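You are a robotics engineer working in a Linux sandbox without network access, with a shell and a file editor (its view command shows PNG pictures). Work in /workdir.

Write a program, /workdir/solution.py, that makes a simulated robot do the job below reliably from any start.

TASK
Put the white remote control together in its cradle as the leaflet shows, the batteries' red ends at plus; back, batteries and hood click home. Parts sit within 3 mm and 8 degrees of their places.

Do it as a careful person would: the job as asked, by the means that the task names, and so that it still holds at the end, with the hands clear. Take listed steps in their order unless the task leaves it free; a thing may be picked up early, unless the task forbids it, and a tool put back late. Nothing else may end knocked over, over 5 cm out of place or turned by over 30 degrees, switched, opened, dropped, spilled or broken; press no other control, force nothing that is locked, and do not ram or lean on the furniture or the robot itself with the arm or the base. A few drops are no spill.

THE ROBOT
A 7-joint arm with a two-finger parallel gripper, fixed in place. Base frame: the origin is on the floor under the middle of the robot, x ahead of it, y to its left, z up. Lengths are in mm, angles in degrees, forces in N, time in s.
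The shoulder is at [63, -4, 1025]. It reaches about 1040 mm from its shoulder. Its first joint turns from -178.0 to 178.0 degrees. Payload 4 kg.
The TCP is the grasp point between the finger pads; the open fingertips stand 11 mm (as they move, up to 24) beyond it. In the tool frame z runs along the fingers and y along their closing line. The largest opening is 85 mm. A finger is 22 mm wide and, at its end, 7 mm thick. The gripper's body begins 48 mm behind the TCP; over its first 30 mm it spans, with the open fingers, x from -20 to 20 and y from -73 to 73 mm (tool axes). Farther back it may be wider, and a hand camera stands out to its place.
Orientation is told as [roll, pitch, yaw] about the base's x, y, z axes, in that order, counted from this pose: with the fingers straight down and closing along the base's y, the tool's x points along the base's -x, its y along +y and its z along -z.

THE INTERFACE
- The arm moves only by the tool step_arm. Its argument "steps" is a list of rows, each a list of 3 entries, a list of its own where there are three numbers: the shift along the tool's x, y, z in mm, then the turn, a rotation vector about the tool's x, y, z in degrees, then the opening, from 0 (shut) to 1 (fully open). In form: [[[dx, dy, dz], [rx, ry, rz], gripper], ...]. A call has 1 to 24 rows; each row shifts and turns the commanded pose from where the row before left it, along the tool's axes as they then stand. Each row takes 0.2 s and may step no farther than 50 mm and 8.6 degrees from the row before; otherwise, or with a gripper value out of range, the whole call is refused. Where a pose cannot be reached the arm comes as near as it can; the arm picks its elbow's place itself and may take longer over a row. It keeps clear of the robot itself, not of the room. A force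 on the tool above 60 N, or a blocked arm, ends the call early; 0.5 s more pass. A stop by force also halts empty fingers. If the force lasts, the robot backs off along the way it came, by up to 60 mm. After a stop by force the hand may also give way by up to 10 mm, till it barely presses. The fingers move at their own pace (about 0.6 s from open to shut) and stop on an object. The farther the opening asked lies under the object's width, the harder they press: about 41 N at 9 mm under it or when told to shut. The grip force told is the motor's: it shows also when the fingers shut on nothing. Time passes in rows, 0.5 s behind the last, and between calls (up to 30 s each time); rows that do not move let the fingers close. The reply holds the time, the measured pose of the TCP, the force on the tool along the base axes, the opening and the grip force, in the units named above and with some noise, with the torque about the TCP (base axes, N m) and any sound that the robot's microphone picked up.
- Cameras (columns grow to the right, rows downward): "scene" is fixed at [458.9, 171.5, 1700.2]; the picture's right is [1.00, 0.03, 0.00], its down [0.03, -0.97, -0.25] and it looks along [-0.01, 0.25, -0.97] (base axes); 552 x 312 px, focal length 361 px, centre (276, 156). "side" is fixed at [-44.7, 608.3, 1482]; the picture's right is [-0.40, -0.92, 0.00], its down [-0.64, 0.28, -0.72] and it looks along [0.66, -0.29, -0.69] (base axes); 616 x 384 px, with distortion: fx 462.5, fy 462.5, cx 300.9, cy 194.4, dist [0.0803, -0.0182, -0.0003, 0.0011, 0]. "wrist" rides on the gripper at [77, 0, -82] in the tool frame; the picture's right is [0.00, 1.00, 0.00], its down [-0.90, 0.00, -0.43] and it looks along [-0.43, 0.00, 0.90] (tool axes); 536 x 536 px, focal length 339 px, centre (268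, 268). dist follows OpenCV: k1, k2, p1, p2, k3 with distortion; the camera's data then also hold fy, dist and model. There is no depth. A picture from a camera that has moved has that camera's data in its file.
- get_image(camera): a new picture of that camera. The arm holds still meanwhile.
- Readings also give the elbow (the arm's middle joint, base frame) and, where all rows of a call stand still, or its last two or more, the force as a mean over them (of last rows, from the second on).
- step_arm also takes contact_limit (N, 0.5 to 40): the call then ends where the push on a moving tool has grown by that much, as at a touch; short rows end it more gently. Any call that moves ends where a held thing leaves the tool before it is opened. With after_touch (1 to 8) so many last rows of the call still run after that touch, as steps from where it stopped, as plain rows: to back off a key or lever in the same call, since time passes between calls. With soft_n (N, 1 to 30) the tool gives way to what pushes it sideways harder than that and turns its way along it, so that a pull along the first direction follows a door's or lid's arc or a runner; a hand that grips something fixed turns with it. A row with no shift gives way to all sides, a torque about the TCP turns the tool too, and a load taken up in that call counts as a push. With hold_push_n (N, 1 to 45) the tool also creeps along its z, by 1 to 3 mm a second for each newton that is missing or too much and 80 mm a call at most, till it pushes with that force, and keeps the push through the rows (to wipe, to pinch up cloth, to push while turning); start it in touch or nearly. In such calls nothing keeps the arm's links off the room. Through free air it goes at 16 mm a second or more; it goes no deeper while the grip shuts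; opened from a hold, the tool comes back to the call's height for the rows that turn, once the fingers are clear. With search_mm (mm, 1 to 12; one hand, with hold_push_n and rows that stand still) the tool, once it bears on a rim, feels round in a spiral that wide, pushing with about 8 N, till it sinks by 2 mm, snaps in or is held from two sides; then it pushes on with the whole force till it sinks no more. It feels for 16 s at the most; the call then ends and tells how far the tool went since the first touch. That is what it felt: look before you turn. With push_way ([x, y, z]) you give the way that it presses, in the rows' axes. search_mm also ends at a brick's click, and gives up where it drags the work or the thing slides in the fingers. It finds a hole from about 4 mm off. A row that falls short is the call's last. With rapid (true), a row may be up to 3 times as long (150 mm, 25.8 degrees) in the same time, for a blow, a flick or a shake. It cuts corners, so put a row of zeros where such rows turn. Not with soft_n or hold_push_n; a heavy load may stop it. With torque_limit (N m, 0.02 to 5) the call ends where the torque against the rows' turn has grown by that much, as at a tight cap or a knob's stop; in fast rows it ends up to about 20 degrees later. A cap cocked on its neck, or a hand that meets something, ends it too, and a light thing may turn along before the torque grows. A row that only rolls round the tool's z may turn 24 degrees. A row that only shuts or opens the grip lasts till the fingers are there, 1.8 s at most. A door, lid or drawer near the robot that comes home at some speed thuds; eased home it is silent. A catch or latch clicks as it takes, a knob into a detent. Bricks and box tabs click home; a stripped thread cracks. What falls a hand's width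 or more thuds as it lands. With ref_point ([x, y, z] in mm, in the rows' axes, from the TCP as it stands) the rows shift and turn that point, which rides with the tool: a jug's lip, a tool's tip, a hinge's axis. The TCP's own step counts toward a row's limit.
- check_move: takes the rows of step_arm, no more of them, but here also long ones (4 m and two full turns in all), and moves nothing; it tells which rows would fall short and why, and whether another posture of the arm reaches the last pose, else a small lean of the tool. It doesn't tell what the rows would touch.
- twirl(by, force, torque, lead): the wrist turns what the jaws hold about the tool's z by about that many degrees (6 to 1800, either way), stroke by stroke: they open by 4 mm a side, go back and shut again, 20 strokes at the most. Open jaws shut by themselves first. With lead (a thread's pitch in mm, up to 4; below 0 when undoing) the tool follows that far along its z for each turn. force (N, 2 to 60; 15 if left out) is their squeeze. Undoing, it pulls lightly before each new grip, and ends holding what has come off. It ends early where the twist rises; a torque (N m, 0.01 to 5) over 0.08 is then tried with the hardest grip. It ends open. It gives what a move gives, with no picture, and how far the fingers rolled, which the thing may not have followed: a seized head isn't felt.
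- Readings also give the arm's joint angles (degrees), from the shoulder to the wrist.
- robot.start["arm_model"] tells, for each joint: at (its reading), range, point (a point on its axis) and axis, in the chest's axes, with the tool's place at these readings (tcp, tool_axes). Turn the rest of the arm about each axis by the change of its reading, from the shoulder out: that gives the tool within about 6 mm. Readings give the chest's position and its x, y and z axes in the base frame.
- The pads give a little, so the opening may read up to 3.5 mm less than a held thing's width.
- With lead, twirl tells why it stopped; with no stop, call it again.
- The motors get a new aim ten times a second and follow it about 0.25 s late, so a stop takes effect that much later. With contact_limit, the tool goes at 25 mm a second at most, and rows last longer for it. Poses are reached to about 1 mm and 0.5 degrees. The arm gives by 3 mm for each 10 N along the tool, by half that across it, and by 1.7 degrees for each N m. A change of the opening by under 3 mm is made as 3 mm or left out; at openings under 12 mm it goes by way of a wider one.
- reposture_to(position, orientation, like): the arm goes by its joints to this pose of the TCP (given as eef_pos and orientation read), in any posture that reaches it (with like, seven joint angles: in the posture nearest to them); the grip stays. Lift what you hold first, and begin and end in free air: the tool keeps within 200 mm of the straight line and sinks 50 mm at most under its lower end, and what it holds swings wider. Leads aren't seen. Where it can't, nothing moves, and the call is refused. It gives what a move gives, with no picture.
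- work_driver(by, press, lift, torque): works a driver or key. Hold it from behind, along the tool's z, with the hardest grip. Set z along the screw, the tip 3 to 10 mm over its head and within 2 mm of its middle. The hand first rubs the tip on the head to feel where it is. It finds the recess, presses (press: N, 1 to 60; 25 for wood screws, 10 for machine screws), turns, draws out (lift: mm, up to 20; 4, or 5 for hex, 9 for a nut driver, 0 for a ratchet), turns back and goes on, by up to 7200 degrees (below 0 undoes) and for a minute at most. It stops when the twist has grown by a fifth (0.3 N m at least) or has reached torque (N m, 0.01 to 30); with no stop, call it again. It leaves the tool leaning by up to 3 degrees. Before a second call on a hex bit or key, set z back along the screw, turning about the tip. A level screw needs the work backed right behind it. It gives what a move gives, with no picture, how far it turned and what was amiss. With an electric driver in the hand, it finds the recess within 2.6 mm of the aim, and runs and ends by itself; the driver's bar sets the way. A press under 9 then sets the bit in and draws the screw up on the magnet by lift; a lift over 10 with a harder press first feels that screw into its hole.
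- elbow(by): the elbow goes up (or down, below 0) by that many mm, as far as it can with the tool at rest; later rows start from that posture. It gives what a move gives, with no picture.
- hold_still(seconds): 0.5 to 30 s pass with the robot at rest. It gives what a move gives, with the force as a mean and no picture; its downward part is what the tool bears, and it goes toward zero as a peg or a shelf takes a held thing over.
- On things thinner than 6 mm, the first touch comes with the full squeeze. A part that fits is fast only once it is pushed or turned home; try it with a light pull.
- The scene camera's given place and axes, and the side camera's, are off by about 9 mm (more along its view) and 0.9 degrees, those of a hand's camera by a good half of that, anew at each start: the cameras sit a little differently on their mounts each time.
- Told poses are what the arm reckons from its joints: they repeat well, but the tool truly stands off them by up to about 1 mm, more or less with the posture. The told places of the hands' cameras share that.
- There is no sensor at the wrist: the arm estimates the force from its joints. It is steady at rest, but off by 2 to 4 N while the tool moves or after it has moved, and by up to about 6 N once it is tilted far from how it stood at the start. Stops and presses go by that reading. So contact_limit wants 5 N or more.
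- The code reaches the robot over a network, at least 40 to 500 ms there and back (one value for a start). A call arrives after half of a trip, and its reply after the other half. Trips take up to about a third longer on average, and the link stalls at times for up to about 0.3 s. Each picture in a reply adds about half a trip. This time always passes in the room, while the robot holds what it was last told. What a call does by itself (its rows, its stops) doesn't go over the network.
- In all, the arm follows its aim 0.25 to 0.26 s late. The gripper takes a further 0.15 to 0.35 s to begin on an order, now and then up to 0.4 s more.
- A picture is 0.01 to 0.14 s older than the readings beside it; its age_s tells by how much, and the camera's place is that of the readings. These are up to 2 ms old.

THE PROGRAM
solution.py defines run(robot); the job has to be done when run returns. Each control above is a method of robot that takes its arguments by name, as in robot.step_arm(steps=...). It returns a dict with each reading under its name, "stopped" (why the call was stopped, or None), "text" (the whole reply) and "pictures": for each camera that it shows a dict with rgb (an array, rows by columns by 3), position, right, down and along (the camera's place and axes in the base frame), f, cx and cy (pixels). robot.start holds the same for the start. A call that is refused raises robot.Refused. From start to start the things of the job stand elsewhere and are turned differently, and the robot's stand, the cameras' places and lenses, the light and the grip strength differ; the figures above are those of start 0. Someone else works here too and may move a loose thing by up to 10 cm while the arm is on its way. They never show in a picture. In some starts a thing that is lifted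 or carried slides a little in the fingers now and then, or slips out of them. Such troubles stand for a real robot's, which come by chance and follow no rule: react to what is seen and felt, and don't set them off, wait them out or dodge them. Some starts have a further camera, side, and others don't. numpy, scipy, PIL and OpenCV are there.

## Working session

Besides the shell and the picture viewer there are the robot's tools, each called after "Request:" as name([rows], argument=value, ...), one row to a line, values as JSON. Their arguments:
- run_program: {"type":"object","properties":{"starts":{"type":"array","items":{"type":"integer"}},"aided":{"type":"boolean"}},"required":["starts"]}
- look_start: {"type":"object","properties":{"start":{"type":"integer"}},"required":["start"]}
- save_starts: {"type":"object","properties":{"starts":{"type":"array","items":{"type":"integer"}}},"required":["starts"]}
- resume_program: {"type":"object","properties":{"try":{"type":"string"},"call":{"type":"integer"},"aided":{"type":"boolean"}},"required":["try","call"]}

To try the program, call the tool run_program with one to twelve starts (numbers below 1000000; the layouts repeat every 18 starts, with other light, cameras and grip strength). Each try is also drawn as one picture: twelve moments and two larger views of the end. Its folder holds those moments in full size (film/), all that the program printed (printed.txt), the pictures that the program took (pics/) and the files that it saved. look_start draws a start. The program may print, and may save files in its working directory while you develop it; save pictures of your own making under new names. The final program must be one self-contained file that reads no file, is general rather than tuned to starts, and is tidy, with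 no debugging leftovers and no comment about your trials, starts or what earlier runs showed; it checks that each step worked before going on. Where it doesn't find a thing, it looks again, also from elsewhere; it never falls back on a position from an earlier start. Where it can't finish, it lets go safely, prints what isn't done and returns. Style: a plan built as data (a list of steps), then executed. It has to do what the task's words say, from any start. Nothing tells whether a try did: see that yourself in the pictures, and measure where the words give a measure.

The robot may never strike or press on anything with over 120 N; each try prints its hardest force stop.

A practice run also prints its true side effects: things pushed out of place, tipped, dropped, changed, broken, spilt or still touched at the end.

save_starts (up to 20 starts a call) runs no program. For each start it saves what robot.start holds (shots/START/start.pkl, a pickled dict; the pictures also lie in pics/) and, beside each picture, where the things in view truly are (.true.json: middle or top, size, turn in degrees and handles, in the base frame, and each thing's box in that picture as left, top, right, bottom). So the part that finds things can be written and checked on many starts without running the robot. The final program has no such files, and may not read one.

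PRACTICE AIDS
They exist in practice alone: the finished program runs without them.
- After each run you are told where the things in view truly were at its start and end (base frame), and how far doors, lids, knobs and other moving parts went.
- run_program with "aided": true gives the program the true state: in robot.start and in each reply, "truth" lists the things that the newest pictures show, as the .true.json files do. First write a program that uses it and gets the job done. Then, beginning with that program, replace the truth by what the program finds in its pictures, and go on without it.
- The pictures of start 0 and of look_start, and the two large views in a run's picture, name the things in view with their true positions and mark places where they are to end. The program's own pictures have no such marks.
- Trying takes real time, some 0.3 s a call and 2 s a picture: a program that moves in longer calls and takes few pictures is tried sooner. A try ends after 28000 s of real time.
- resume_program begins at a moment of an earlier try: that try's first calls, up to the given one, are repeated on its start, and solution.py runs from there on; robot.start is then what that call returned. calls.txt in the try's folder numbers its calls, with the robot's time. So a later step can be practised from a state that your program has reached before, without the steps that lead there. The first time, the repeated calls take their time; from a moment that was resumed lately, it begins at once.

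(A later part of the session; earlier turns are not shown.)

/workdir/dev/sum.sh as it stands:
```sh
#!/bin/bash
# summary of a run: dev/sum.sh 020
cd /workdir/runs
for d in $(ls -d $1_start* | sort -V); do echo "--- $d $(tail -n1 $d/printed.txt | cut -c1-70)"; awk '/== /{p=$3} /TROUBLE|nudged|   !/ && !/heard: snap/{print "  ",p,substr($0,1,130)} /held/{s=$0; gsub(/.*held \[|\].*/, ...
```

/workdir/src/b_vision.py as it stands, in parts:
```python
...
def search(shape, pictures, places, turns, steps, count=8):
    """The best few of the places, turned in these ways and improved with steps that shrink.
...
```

Request:
run_program(starts=[8,9,10,13,15,16,17,0,101,202], aided=true)

```text
start 8: the program ran to its end; ended at 676 s after 452 calls; force stops 0; side effects: none; picture: runs/020_start8/film.png
truly, at the start (base frame, mm): round blue rocker middle [297.0, 495.0, 785.0], turned -45.0 degrees; black key mat middle [357.0, 435.0, 785.0], turned -45.0 degrees; green circuit board middle [392.0, 555.0, 789.0], turned -45.0 degrees; red window middle [622.0, 325.0, 788.0], turned -45.0 degrees; back shell middle [537.0, 262.0, 787.0], turned -45.0 degrees; yellow battery middle [650.0, 262.0, 785.0], turned -45.0 degrees; yellow battery middle [686.0, 297.0, 785.0], turned -45.0 degrees; white battery hood middle [424.0, 368.0, 784.0], turned -45.0 degrees; front shell middle [520.0, 421.0, 791.0], turned -45.0 degrees; thick cradle board middle [488.0, 389.0, 766.0], turned -45.0 degrees
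truly, at the end (base frame, mm): round blue rocker middle [516.0, 425.0, 787.0], turned -45.0 degrees; black key mat middle [552.0, 388.0, 787.0], turned -45.0 degrees; green circuit board middle [537.0, 403.0, 794.0], turned -45.0 degrees; red window middle [577.0, 362.0, 794.0], turned -45.0 degrees; back shell middle [519.0, 421.0, 798.0], turned -45.0 degrees; yellow battery middle [484.0, 466.0, 798.0], turned -45.0 degrees; yellow battery middle [474.0, 456.0, 798.0], turned -45.0 degrees; white battery hood middle [477.0, 463.0, 801.0], turned -45.0 degrees; front shell middle [519.0, 421.0, 791.0], turned -45.0 degrees; thick cradle board middle [488.0, 389.0, 766.0], turned -45.0 degrees; remote leaflet middle [675.0, 557.0, 873.0], turned -45.0 degrees; blue bottle cap middle [797.0, 711.0, 898.0], turned -135.0 degrees; frosted bottle middle [797.0, 711.0, 821.0], turned -135.0 degrees
truly, parts that move: wipe pack lid turns from 0 (shut) to 150 (open) degrees: -0 at the start, -0 to -0 on the way, -0 at the end
The remote control is put together.

start 9: the program ran to its end; ended at 588 s after 469 calls; force stops 0; side effects: none; picture: runs/020_start9/film.png
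truly, at the start (base frame, mm): round blue rocker middle [120.0, 530.0, 785.0], turned -45.0 degrees; black key mat middle [180.0, 470.0, 785.0], turned -45.0 degrees; green circuit board middle [216.0, 590.0, 789.0], turned -45.0 degrees; red window middle [445.0, 361.0, 788.0], turned -45.0 degrees; back shell middle [361.0, 297.0, 787.0], turned -45.0 degrees; yellow battery middle [474.0, 297.0, 785.0], turned -45.0 degrees; yellow battery middle [509.0, 332.0, 785.0], turned -45.0 degrees; white battery hood middle [247.0, 403.0, 784.0], turned -45.0 degrees; front shell middle [343.0, 456.0, 791.0], turned -45.0 degrees; thick cradle board middle [311.0, 424.0, 766.0], turned -45.0 degrees
truly, at the end (base frame, mm): round blue rocker middle [339.0, 460.0, 787.0], turned -57.0 degrees; black key mat middle [375.0, 423.0, 787.0], turned -44.0 degrees; green circuit board middle [361.0, 438.0, 794.0], turned -45.0 degrees; red window middle [401.0, 398.0, 794.0], turned -45.0 degrees; back shell middle [343.0, 456.0, 798.0], turned -45.0 degrees; yellow battery middle [297.0, 492.0, 798.0], turned -45.0 degrees; yellow battery middle [307.0, 501.0, 798.0], turned -46.0 degrees; white battery hood middle [300.0, 498.0, 801.0], turned -45.0 degrees; front shell middle [343.0, 456.0, 791.0], turned -45.0 degrees; thick cradle board middle [311.0, 424.0, 766.0], turned -45.0 degrees; remote leaflet middle [472.0, 615.0, 873.0], turned -44.0 degrees; blue bottle cap middle [620.0, 746.0, 898.0], turned -135.0 degrees; frosted bottle middle [620.0, 746.0, 821.0], turned -135.0 degrees
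truly, parts that move: wipe pack lid turns from 0 (shut) to 150 (open) degrees: -0 at the start, -0 to -0 on the way, -0 at the end
key mat: the fingers met something on their way down; looking again
The remote control is put together.

start 10: the program ran to its end; ended at 663 s after 464 calls; force stops 0; side effects: none; picture: runs/020_start10/film.png
truly, at the start (base frame, mm): round blue rocker middle [155.0, 636.0, 785.0], turned -45.0 degrees; black key mat middle [216.0, 576.0, 785.0], turned -45.0 degrees; green circuit board middle [251.0, 697.0, 789.0], turned -45.0 degrees; red window middle [481.0, 467.0, 788.0], turned -45.0 degrees; back shell middle [396.0, 403.0, 787.0], turned -45.0 degrees; yellow battery middle [509.0, 403.0, 785.0], turned -45.0 degrees; yellow battery middle [544.0, 439.0, 785.0], turned -45.0 degrees; white battery hood middle [283.0, 509.0, 784.0], turned -45.0 degrees
truly, at the end (base frame, mm): round blue rocker middle [374.0, 566.0, 787.0], turned -133.0 degrees; black key mat middle [411.0, 530.0, 787.0], turned -45.0 degrees; green circuit board middle [396.0, 545.0, 794.0], turned -45.0 degrees; red window middle [437.0, 504.0, 794.0], turned -45.0 degrees; back shell middle [378.0, 563.0, 798.0], turned -45.0 degrees; yellow battery middle [333.0, 598.0, 798.0], turned -45.0 degrees; yellow battery middle [342.0, 608.0, 798.0], turned -45.0 degrees; white battery hood middle [335.0, 605.0, 801.0], turned -45.0 degrees; front shell middle [378.0, 563.0, 791.0], turned -45.0 degrees; thick cradle board middle [346.0, 530.0, 766.0], turned -45.0 degrees; remote leaflet middle [547.0, 711.0, 873.0], turned -44.0 degrees; blue bottle cap middle [655.0, 852.0, 898.0], turned -135.0 degrees;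 frosted bottle middle [655.0, 852.0, 821.0], turned -135.0 degrees
truly, parts that move: wipe pack lid turns from 0 (shut) to 150 (open) degrees: -0 at the start, -0 to -0 on the way, -0 at the end
rocker: the part slipped out of the fingers; looking again
The remote control is put together.

start 13: the program ran to its end; ended at 659 s after 529 calls; force stops 0; side effects: none; picture: runs/020_start13/film.png
truly, at the start (base frame, mm): round blue rocker middle [191.0, 672.0, 785.0], turned -45.0 degrees; black key mat middle [251.0, 612.0, 785.0], turned -45.0 degrees; green circuit board middle [286.0, 732.0, 789.0], turned -45.0 degrees; red window middle [516.0, 502.0, 788.0], turned -45.0 degrees; back shell middle [431.0, 438.0, 787.0], turned -45.0 degrees; yellow battery middle [544.0, 439.0, 785.0], turned -45.0 degrees; yellow battery middle [580.0, 474.0, 785.0], turned -45.0 degrees; white battery hood middle [318.0, 545.0, 784.0], turned -45.0 degrees
truly, at the end (base frame, mm): round blue rocker middle [409.0, 601.0, 787.0], turned -45.0 degrees; black key mat middle [446.0, 565.0, 787.0], turned -45.0 degrees; green circuit board middle [431.0, 580.0, 794.0], turned -45.0 degrees; red window middle [471.0, 540.0, 794.0], turned -45.0 degrees; back shell middle [413.0, 598.0, 798.0], turned -45.0 degrees; yellow battery middle [368.0, 634.0, 798.0], turned -46.0 degrees; yellow battery middle [378.0, 643.0, 798.0], turned -45.0 degrees; white battery hood middle [371.0, 641.0, 801.0], turned -45.0 degrees; front shell middle [413.0, 598.0, 791.0], turned -45.0 degrees; thick cradle board middle [382.0, 566.0, 766.0], turned -45.0 degrees; remote leaflet middle [575.0, 750.0, 873.0], turned -49.0 degrees; blue bottle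 cap middle [690.0, 887.0, 898.0], turned -135.0 degrees; frosted bottle middle [690.0, 887.0, 821.0], turned -135.0 degrees
truly, parts that move: wipe pack lid turns from 0 (shut) to 150 (open) degrees: -0 at the start, -0 to -0 on the way, -0 at the end
The remote control is put together.

start 15: the program ran to its end; ended at 761 s after 483 calls; force stops 0; side effects: none; picture: runs/020_start15/film.png
truly, at the start (base frame, mm): round blue rocker middle [156.0, 566.0, 785.0], turned -45.0 degrees; black key mat middle [216.0, 506.0, 785.0], turned -45.0 degrees; green circuit board middle [251.0, 626.0, 789.0], turned -45.0 degrees; red window middle [481.0, 396.0, 788.0], turned -45.0 degrees; back shell middle [396.0, 332.0, 787.0], turned -45.0 degrees; yellow battery middle [509.0, 332.0, 785.0], turned -45.0 degrees; yellow battery middle [544.0, 368.0, 785.0], turned -45.0 degrees; white battery hood middle [283.0, 438.0, 784.0], turned -45.0 degrees
truly, at the end (base frame, mm): round blue rocker middle [375.0, 494.0, 787.0], turned -45.0 degrees; black key mat middle [411.0, 457.0, 787.0], turned -45.0 degrees; green circuit board middle [396.0, 473.0, 794.0], turned -45.0 degrees; red window middle [437.0, 433.0, 794.0], turned -45.0 degrees; back shell middle [378.0, 491.0, 798.0], turned -45.0 degrees; yellow battery middle [333.0, 527.0, 798.0], turned -45.0 degrees; yellow battery middle [343.0, 536.0, 798.0], turned -46.0 degrees; white battery hood middle [336.0, 533.0, 801.0], turned -45.0 degrees; front shell middle [378.0, 491.0, 791.0], turned -45.0 degrees; thick cradle board middle [347.0, 460.0, 766.0], turned -45.0 degrees; remote leaflet middle [519.0, 646.0, 873.0], turned -46.0 degrees; blue bottle cap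 middle [655.0, 781.0, 898.0], turned -135.0 degrees; frosted bottle middle [655.0, 781.0, 821.0], turned -135.0 degrees
truly, parts that move: wipe pack lid turns from 0 (shut) to 150 (open) degrees: -0 at the start, -0 to -0 on the way, -0 at the end
The remote control is put together.

start 16: the program ran to its end; ended at 528 s after 476 calls; force stops 0; side effects: none; picture: runs/020_start16/film.png
truly, at the start (base frame, mm): round blue rocker middle [262.0, 601.0, 785.0], turned -45.0 degrees; black key mat middle [322.0, 541.0, 785.0], turned -45.0 degrees; green circuit board middle [357.0, 661.0, 789.0], turned -45.0 degrees; red window middle [587.0, 431.0, 788.0], turned -45.0 degrees; back shell middle [502.0, 368.0, 787.0], turned -45.0 degrees; yellow battery middle [615.0, 368.0, 785.0], turned -45.0 degrees; yellow battery middle [650.0, 403.0, 785.0], turned -45.0 degrees; white battery hood middle [389.0, 474.0, 784.0], turned -45.0 degrees
truly, at the end (base frame, mm): round blue rocker middle [480.0, 530.0, 787.0], turned -45.0 degrees; black key mat middle [516.0, 493.0, 787.0], turned -45.0 degrees; green circuit board middle [502.0, 509.0, 794.0], turned -45.0 degrees; red window middle [542.0, 468.0, 794.0], turned -45.0 degrees; back shell middle [484.0, 526.0, 798.0], turned -45.0 degrees; yellow battery middle [448.0, 572.0, 798.0], turned -45.0 degrees; yellow battery middle [439.0, 562.0, 798.0], turned -45.0 degrees; white battery hood middle [441.0, 569.0, 801.0], turned -45.0 degrees; front shell middle [484.0, 526.0, 791.0], turned -45.0 degrees; thick cradle board middle [452.0, 495.0, 766.0], turned -45.0 degrees; remote leaflet middle [624.0, 693.0, 873.0], turned -47.0 degrees; blue bottle cap middle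 [761.0, 817.0, 898.0], turned -135.0 degrees
truly, parts that move: wipe pack lid turns from 0 (shut) to 150 (open) degrees: -0 at the start, -0 to -0 on the way, -0 at the end
The remote control is put together.

start 17: the program ran to its end; ended at 509 s after 469 calls; force stops 0; side effects: none; picture: runs/020_start17/film.png
truly, at the start (base frame, mm): round blue rocker middle [120.0, 530.0, 785.0], turned -45.0 degrees; black key mat middle [180.0, 470.0, 785.0], turned -45.0 degrees; green circuit board middle [216.0, 590.0, 789.0], turned -45.0 degrees; red window middle [445.0, 361.0, 788.0], turned -45.0 degrees; back shell middle [361.0, 297.0, 787.0], turned -45.0 degrees; yellow battery middle [474.0, 297.0, 785.0], turned -45.0 degrees; yellow battery middle [509.0, 332.0, 785.0], turned -45.0 degrees; white battery hood middle [247.0, 403.0, 784.0], turned -45.0 degrees; front shell middle [343.0, 456.0, 791.0], turned -45.0 degrees; thick cradle board middle [311.0, 424.0, 766.0], turned -45.0 degrees; battery middle [824.0, 173.0, 745.0], turned 135.0 degrees
truly, at the end (base frame, mm): round blue rocker middle [339.0, 460.0, 787.0], turned -50.0 degrees; black key mat middle [375.0, 423.0, 787.0], turned -45.0 degrees; green circuit board middle [360.0, 438.0, 794.0], turned -45.0 degrees; red window middle [401.0, 398.0, 794.0], turned -45.0 degrees; back shell middle [342.0, 456.0, 798.0], turned -45.0 degrees; yellow battery middle [297.0, 492.0, 798.0], turned -45.0 degrees; yellow battery middle [306.0, 502.0, 798.0], turned -45.0 degrees; white battery hood middle [300.0, 499.0, 801.0], turned -45.0 degrees; front shell middle [342.0, 456.0, 791.0], turned -45.0 degrees; thick cradle board middle [311.0, 424.0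, 766.0], turned -45.0 degrees; remote leaflet middle [496.0, 611.0, 873.0], turned -48.0 degrees; blue bottle cap middle [620.0, 746.0, 898.0], turned -135.0 degrees; frosted bottle middle [620.0, 746.0, 821.0], turned -135.0 degrees
truly, parts that move: wipe pack lid turns from 0 (shut) to 150 (open) degrees: -0 at the start, -0 to -0 on the way, -0 at the end
The remote control is put together.

start 0: the program ran to its end; ended at 587 s after 465 calls; force stops 0; side effects: none; picture: runs/020_start0/film.png
truly, at the start (base frame, mm): round blue rocker middle [332.0, 530.0, 785.0], turned -45.0 degrees; black key mat middle [392.0, 470.0, 785.0], turned -45.0 degrees; green circuit board middle [428.0, 591.0, 789.0], turned -45.0 degrees; red window middle [658.0, 361.0, 788.0], turned -45.0 degrees; back shell middle [573.0, 297.0, 787.0], turned -45.0 degrees; yellow battery middle [686.0, 297.0, 785.0], turned -45.0 degrees; yellow battery middle [721.0, 332.0, 785.0], turned -45.0 degrees; white battery hood middle [460.0, 403.0, 784.0], turned -45.0 degrees; thick cradle board middle [523.0, 424.0, 766.0], turned -45.0 degrees; front shell middle [555.0, 456.0, 791.0], turned -45.0 degrees
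truly, at the end (base frame, mm): round blue rocker middle [551.0, 460.0, 787.0], turned -54.0 degrees; black key mat middle [588.0, 423.0, 787.0], turned -45.0 degrees; green circuit board middle [572.0, 438.0, 794.0], turned -45.0 degrees; red window middle [613.0, 398.0, 794.0], turned -45.0 degrees; back shell middle [555.0, 456.0, 798.0], turned -45.0 degrees; yellow battery middle [509.0, 492.0, 798.0], turned -45.0 degrees; yellow battery middle [519.0, 502.0, 798.0], turned -45.0 degrees; white battery hood middle [512.0, 499.0, 801.0], turned -45.0 degrees; front shell middle [555.0, 456.0, 791.0], turned -45.0 degrees; thick cradle board middle [523.0, 424.0, 766.0], turned -45.0 degrees; remote leaflet middle [701.0, 623.0, 873.0], turned -43.0 degrees; blue bottle cap middle [832.0, 746.0, 898.0], turned -135.0 degrees; frosted bottle middle [832.0, 746.0, 821.0], turned -135.0 degrees
truly, parts that move: wipe pack lid turns from 0 (shut) to 150 (open) degrees: -0 at the start, -0 to -0 on the way, -0 at the end
The remote control is put together.

start 101: the program ran to its end; ended at 658 s after 471 calls; force stops 0; side effects: none; picture: runs/020_start101/film.png
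truly, at the start (base frame, mm): round blue rocker middle [191.0, 601.0, 785.0], turned -45.0 degrees; black key mat middle [251.0, 541.0, 785.0], turned -45.0 degrees; green circuit board middle [286.0, 661.0, 789.0], turned -45.0 degrees; red window middle [516.0, 431.0, 788.0], turned -45.0 degrees; back shell middle [431.0, 368.0, 787.0], turned -45.0 degrees; yellow battery middle [544.0, 368.0, 785.0], turned -45.0 degrees; yellow battery middle [580.0, 403.0, 785.0], turned -45.0 degrees; white battery hood middle [318.0, 474.0, 784.0], turned -45.0 degrees; thick cradle board middle [382.0, 495.0, 766.0], turned -45.0 degrees; front shell middle [414.0, 527.0, 791.0], turned -45.0 degrees
truly, at the end (base frame, mm): round blue rocker middle [410.0, 531.0, 787.0], turned -45.0 degrees; black key mat middle [447.0, 494.0, 787.0], turned -45.0 degrees; green circuit board middle [431.0, 509.0, 794.0], turned -45.0 degrees; red window middle [472.0, 468.0, 794.0], turned -45.0 degrees; back shell middle [414.0, 526.0, 798.0], turned -45.0 degrees; yellow battery middle [378.0, 572.0, 798.0], turned -45.0 degrees; yellow battery middle [369.0, 562.0, 798.0], turned -45.0 degrees; white battery hood middle [371.0, 569.0, 801.0], turned -45.0 degrees; front shell middle [414.0, 526.0, 791.0], turned -45.0 degrees; thick cradle board middle [382.0, 495.0, 766.0], turned -45.0 degrees; remote leaflet middle [545.0, 693.0, 873.0], turned -45.0 degrees; blue bottle cap middle [691.0, 816.0, 898.0], turned -135.0 degrees; frosted bottle middle [691.0, 816.0, 821.0], turned -135.0 degrees; steel cup middle [760.0, 716.0, 766.0], turned -164.0 degrees
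truly, parts that move: wipe pack lid turns from 0 (shut) to 150 (open) degrees: -0 at the start, -0 to -0 on the way, -0 at the end
The remote control is put together.

start 202: the program ran to its end; ended at 667 s after 503 calls; force stops 0; side effects: none; picture: runs/020_start202/film.png
truly, at the start (base frame, mm): round blue rocker middle [191.0, 460.0, 785.0], turned -45.0 degrees; black key mat middle [251.0, 400.0, 785.0], turned -45.0 degrees; green circuit board middle [286.0, 520.0, 789.0], turned -45.0 degrees; red window middle [516.0, 290.0, 788.0], turned -45.0 degrees; back shell middle [431.0, 226.0, 787.0], turned -45.0 degrees; yellow battery middle [544.0, 226.0, 785.0], turned -45.0 degrees; yellow battery middle [580.0, 262.0, 785.0], turned -45.0 degrees; white battery hood middle [318.0, 332.0, 784.0], turned -45.0 degrees; front shell middle [414.0, 385.0, 791.0], turned -45.0 degrees; thick cradle board middle [382.0, 354.0, 766.0], turned -45.0 degrees; remote leaflet middle [584.0, 543.0, 873.0], turned -46.0 degrees
truly, at the end (base frame, mm): round blue rocker middle [409.0, 388.0, 787.0], turned -45.0 degrees; black key mat middle [447.0, 352.0, 787.0], turned -45.0 degrees; green circuit board middle [431.0, 367.0, 794.0], turned -44.0 degrees; red window middle [471.0, 327.0, 794.0], turned -45.0 degrees; back shell middle [413.0, 385.0, 798.0], turned -45.0 degrees; yellow battery middle [377.0, 431.0, 798.0], turned -45.0 degrees; yellow battery middle [368.0, 421.0, 798.0], turned -45.0 degrees; white battery hood middle [370.0, 428.0, 801.0], turned -45.0 degrees; front shell middle [413.0, 385.0, 791.0], turned -45.0 degrees; thick cradle board middle [382.0, 354.0, 766.0], turned -45.0 degrees; remote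 leaflet middle [584.0, 543.0, 873.0], turned -46.0 degrees
truly, parts that move: wipe pack lid turns from 0 (shut) to 150 (open) degrees: -0 at the start, -0 to -0 on the way, -0 at the end
The remote control is put together.
```

```bash
cd /workdir && cp -r src /tmp/src_v020 && dev/sum.sh 020; echo; sed -n '/== rocker/,/== key/p' runs/020_start10/log.txt | grep -vE 'T (bl|gr|re|ba|ye|wh|th|fr)' | cut -c1-130; sed -n '/== key/,/TROUBLE/p' runs/020_start9/log.txt | cut -c1-130; grep -h 'T round' runs/020_start{9,0}/log.txt
```

```text
--- 020_start0 The remote control is put together.
--- 020_start8 The remote control is put together.
--- 020_start9 The remote control is put together.
   key [92|118] TROUBLE the fingers met something on their way down
   circuit [168|213] held [-0.12  0.16 -1.78 -0.24 -3.26  0.06] q0.96 q0.50 q0.45
   hood [447|561] held [-1.06 -0.08  0.1  -0.11 -0.43  0.01] q0.94 q0.64 q0.45
--- 020_start10 The remote control is put together.
   rocker [59|86]    ! stopped in row 3: the held thing left the tool; the commanded pose is now the measured one [-1.4, -1.1, -1.0]
   rocker [59|86] TROUBLE the part slipped out of the fingers
--- 020_start13 The remote control is put together.
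--- 020_start15 The remote control is put together.
   key [141|227] nudged [-1.  -0.4  0.1] [46.69 -0.03 41.64  0.02  0.    0.  ]
   battery [395|623] held [-1.04  0.09 -0.02  0.11  0.12  0.  ] q0.91 q0.91 q0.16
--- 020_start16 The remote control is put together.
--- 020_start17 The remote control is put together.
--- 020_start101 The remote control is put together.
--- 020_start202 The remote control is put together.

[30|45] == rocker
[33|50]       T round blue rocker [-209.3 -105.6    9.9] yaw -0.10 tilt 0 [ 6.9 12.9]
[33|50] follow [ 0.14  0.06 -0.01  0.04] 1.00
[36|53] cand 0.87@[-207. -104.   17.  -90.] 0.87@[-215. -107.    4.  -90.] 0.83@[-214. -106.    7.  -90.]
[42|63] seen [-210.13 -104.85   14.87  -90.      0.14   -0.57] q1.00 q1.00 s1.00
[55|82] grip [-0.22 -0.31  1.16  0.09  0.05 -0.43] 31.90
[58|84]       T round blue rocker [-210.2 -104.8   29.9] yaw -0.10 tilt 1 [26.9 33.9]
[58|84] held [-0.62 -0.1  -0.32  0.   -0.87  0.02] q0.97 q0.95 q0.95
[59|86]    ! stopped in row 3: the held thing left the tool; the commanded pose is now the measured one [-1.4, -1.1, -1.0]
[59|86] TROUBLE the part slipped out of the fingers
[64|92]       T round blue rocker [-178.5 -129.6    1.9] yaw -88.10 tilt 0 [-1.1  4.9]
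[64|92] cand 0.88@[-176. -127.   11.  -90.] 0.87@[-179. -129.    5.  -90.] 0.81@[-170. -123.   24.  -90.]
[73|106] seen [-179.06 -129.1     6.13  -90.      0.97    0.01] q1.00 q1.00 s1.00
[84|122] grip [ 0.02  0.67 -1.   -0.01 -0.27 -0.01] 31.90
[87|125]       T round blue rocker [-177.8 -128.9   32.9] yaw -88.10 tilt 0 [28.9 35.9]
[87|125] held [-0.04 -0.15 -0.12  0.   -1.3  -0.03] q1.00 q1.00 q0.97
[90|130]       T round blue rocker [-3.6 -0.6 30.9] yaw -88.10 tilt 1 [27.9 34.9]
[90|130] held [ 0.15 -0.02 -0.3   0.   -0.51  0.03] q0.87 q0.87 q0.92
[106|149]       T round blue rocker [-4.3  0.1 17.9] yaw -88.10 tilt 1 [13.9 21.9]
[106|149] held [ 0.13 -0.02 -0.17  0.   -0.33 -0.01] q0.82 q0.10 q0.18
[106|149] over [ 0.01 -0.09  5.46 -0.   -0.57 -0.2 ]
[107|152] down True [-0.24 -0.49  2.25 -0.01 -0.67 -0.1 ]
[113|161]       T round blue rocker [-4.3  0.1 11.9] yaw -88.10 tilt 0 [ 8.9 14.9]
[116|166] seen [ -5.17   0.66  16.49 -90.     1.38  -0.68] q1.00 q1.00 s1.00
[116|166] == key mat
[75|97] == key mat
[78|100] follow [-0.01  0.11  0.03  0.05] 1.00
[81|103] cand 0.84@[-124. -105.   14.    0.] 0.51@[-125. -106.   12. -180.] 0.37@[-138. -105.   15. -180.]
[89|113] seen [-125.17 -105.37   14.32    0.05   -0.01    0.14] q1.00 q1.00 s0.99
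[92|118] TROUBLE the fingers met something on their way down
[33|43]       T round blue rocker [-210.2 -105.3   10.6] yaw -0.10 tilt 0 [ 7.6 13.6]
[55|71]       T round blue rocker [-210.2 -105.8   31.6] yaw -0.00 tilt 0 [28.6 35.6]
[58|75]       T round blue rocker [-5.8  0.9 31.6] yaw -13.00 tilt 1 [28.6 35.6]
[65|82]       T round blue rocker [-5.1  0.2 17.6] yaw -13.00 tilt 1 [13.6 20.6]
[72|93]       T round blue rocker [-5.1  0.2 12.6] yaw -12.00 tilt 0 [ 9.6 15.6]
[34|47]       T round blue rocker [-210.3 -105.1   10.6] yaw -0.10 tilt 0 [ 7.6 13.6]
[55|73]       T round blue rocker [-210.1 -105.7   32.6] yaw -0.10 tilt 0 [28.6 35.6]
[58|78]       T round blue rocker [-4.2  0.8 32.6] yaw -7.10 tilt 1 [29.6 36.6]
[66|86]       T round blue rocker [-4.9  0.1 18.6] yaw -7.10 tilt 1 [14.6 21.6]
[73|98]       T round blue rocker [-4.9  0.1 12.6] yaw -8.10 tilt 0 [ 9.6 15.6]
[338|427]       T round blue rocker [-6.6  0.1 12.6] yaw -9.10 tilt 0 [ 9.6 15.6]
```

```bash
cd /workdir && cat > dev/stats.py <<'E'
import sys,glob,re,numpy as np,collections
np.set_printoptions(suppress=True,linewidth=200,precision=2)
D=collections.defaultdict(list)
for run in sys.argv[1:]:
  for f in glob.glob(f'runs/{run}_start*/log.txt'):
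    part=None; n=0; last=None
    for l in open(f):
        m=re.match(r'\[\d+\|\d+\] (\S+) (.*)',l)
        if not m: continue
        k,rest=m.groups()
        if k=='==': n+=1; part=f'{n}{rest[:4]}'; first=True; continue
        v=re.search(r'\[([^\]]*)\]',rest)
        if k in('grip','over','down','snap','follow','seen','held') and v:
            v=np.array(v.group(1).split(),float)
            if k=='seen': k='seat' if abs(v[0])<90 and abs(v[1])<20 else 'stand'
            if k=='held':
                if not first: continue
                first=False
            if k=='stand' and 'batt' in part: continue
            D[k,part].append(v)
for (k,part),v in sorted(D.items(),key=lambda x:(x[0][0],str(x[0][1]))):
    v=np.array(v); m=np.median(v,0); print(f'{k:6}{part:6}{len(v):3} med',m,'maxdev',np.abs(v-m).max(0))
E
python3 dev/stats.py 020 | grep -vE '^(stand|follow)'; grep -h ' grip ' runs/020*/log.txt | sed 's/.*grip \[//; s/\].*//' | awk '{if ($1^2+$2^2+$3^2>0.3) print}' | wc -l; grep -h ' grip ' runs/020*/log.txt | wc -l
```

```text
down  1rock  10 med [-0.17 -0.07  1.25  0.01 -0.73  0.01] maxdev [0.3  0.53 1.   0.14 0.62 0.12]
down  3circ  10 med [ 0.    0.08  4.76  0.04 -3.8  -0.06] maxdev [0.35 0.89 1.37 0.15 0.37 0.16]
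down  4wind  10 med [-0.21  0.14  0.36  0.07  0.04  0.  ] maxdev [0.61 0.35 0.7  0.3  0.15 0.1 ]
down  5back  15 med [ 0.03  0.28  1.73 -0.04  0.07 -0.02] maxdev [0.4  1.3  1.39 0.12 0.62 0.28]
down  8hood  10 med [ 0.02  0.69  1.31 -0.01  0.14  0.03] maxdev [0.83 0.67 0.6  0.25 0.35 0.38]
grip  1rock  11 med [-0.02 -0.04  0.    0.04  0.04 -0.01] maxdev [0.42 0.71 1.16 0.14 0.31 0.42]
grip  2key   10 med [ 0.11  0.    0.11 -0.01  0.01 -0.07] maxdev [0.35 0.15 0.41 0.23 0.18 0.2 ]
grip  3circ  10 med [ 0.   -0.07  0.04  0.03  0.01  0.03] maxdev [0.4  0.2  1.33 0.14 0.17 0.1 ]
grip  4wind  10 med [ 0.06 -0.04  0.02  0.03  0.02 -0.06] maxdev [0.31 0.29 0.49 0.12 0.3  0.12]
grip  5back  10 med [ 0.04  0.1  -0.11  0.03 -0.03  0.  ] maxdev [0.43 0.5  0.23 0.12 0.16 0.19]
grip  6batt  10 med [ 0.06 -0.1  -0.01 -0.03 -0.04  0.  ] maxdev [0.47 0.63 0.26 0.26 0.15 0.2 ]
grip  7batt  10 med [ 0.05 -0.06 -0.15  0.01 -0.06  0.  ] maxdev [0.27 0.35 0.48 0.12 0.41 0.2 ]
grip  8hood  10 med [-0.08  0.03  0.09  0.04 -0.04 -0.03] maxdev [0.57 0.27 0.88 0.08 0.14 0.17]
held  1rock  10 med [-0.14 -0.01 -0.23  0.   -0.96 -0.01] maxdev [0.48 0.11 0.19 0.   0.24 0.04]
held  2key   10 med [ 0.18 -0.05  0.2  -0.06 -0.15  0.22] maxdev [0.42 0.13 0.38 0.27 0.39 0.47]
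held  3circ  10 med [-0.35  0.03  0.36  0.2   0.17 -0.02] maxdev [0.53 0.19 0.34 0.43 0.2  0.15]
held  5back  10 med [ 0.14  0.01 -0.12  0.03 -0.15 -0.03] maxdev [0.24 0.15 0.38 0.08 0.15 0.12]
held  6batt  10 med [-0.37  0.    0.06  0.14 -0.18  0.  ] maxdev [1.31 0.22 0.18 0.19 0.7  0.  ]
held  7batt  10 med [-0.21 -0.03  0.07  0.14 -0.12  0.  ] maxdev [0.83 0.32 0.2  0.19 0.4  0.  ]
held  8hood  10 med [ 0.23  0.08 -0.22  0.14  0.26 -0.01] maxdev [0.66 0.2  0.26 0.12 0.42 0.07]
over  1rock  10 med [ 0.08  0.04  5.38  0.01 -0.68  0.01] maxdev [0.2  0.36 0.46 0.13 0.68 0.22]
over  2key   10 med [ 0.04  0.08  8.75 -0.04 -0.05  0.15] maxdev [0.34 0.36 1.02 0.34 0.18 0.42]
over  3circ  10 med [ 0.14 -0.05  8.23  0.04 -3.8  -0.06] maxdev [0.14 0.27 0.37 0.15 0.37 0.16]
over  4wind  10 med [-0.07 -0.06  8.16  0.05  0.05  0.  ] maxdev [0.2  0.41 0.39 0.21 0.17 0.1 ]
over  5back  15 med [ 0.02  0.01  6.86 -0.04  0.07  0.03] maxdev [0.27 0.7  0.93 0.12 0.23 0.26]
over  6batt  10 med [ 0.01 -0.13  7.61  0.15 -0.02 -0.1 ] maxdev [0.24 0.4  0.48 0.2  0.25 0.2 ]
over  7batt  10 med [-0.06 -0.01  9.92  0.15  0.06  0.  ] maxdev [0.4  0.2  0.97 0.4  0.47 0.2 ]
over  8hood  10 med [-0.03  0.06  6.62 -0.01  0.14  0.01] maxdev [0.36 0.32 0.38 0.25 0.21 0.38]
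seat  1rock  10 med [ -4.87   0.26  16.38 -90.     1.17  -0.6 ] maxdev [0.5  0.54 0.83 0.   0.59 0.76]
seat  2key   11 med [46.9   0.12 16.46 -0.04  0.   -0.05] maxdev [0.44 1.91 3.79 0.85 0.31 0.46]
seat  3circ  10 med [26.14  0.08 17.89  0.01  0.14 -0.03] maxdev [0.37 0.98 0.37 0.44 0.22 0.89]
seat  4wind  10 med [ 82.47   0.07  25.75 -89.95   0.93  -0.65] maxdev [1.26 0.55 0.41 0.83 1.24 1.87]
seat  5back  10 med [-0.01  0.16 31.37 -0.01  0.2   0.12] maxdev [0.27 0.53 0.23 0.09 0.11 0.23]
seat  6batt  20 med [-57.36  -7.25  26.94  -0.01  -0.04   0.  ] maxdev [0.65 0.95 3.26 0.91 4.56 0.  ]
seat  7batt  20 med [-57.26   6.96  26.67  -0.17  -0.31   0.  ] maxdev [0.36 1.12 3.43 1.63 1.59 0.  ]
seat  8hood  10 med [-60.48   0.31  32.05  -0.27   1.15   0.04] maxdev [0.71 0.23 0.48 0.33 0.61 0.36]
snap  5back  10 med [ 0.13 -0.05  0.24 -0.04  0.1   0.05] maxdev [0.44 0.57 0.35 0.09 0.28 0.24]
snap  8hood  10 med [ 0.1   0.38 -0.08 -0.02  0.28  0.18] maxdev [1.06 0.52 0.9  0.27 0.43 0.23]
10
81
```

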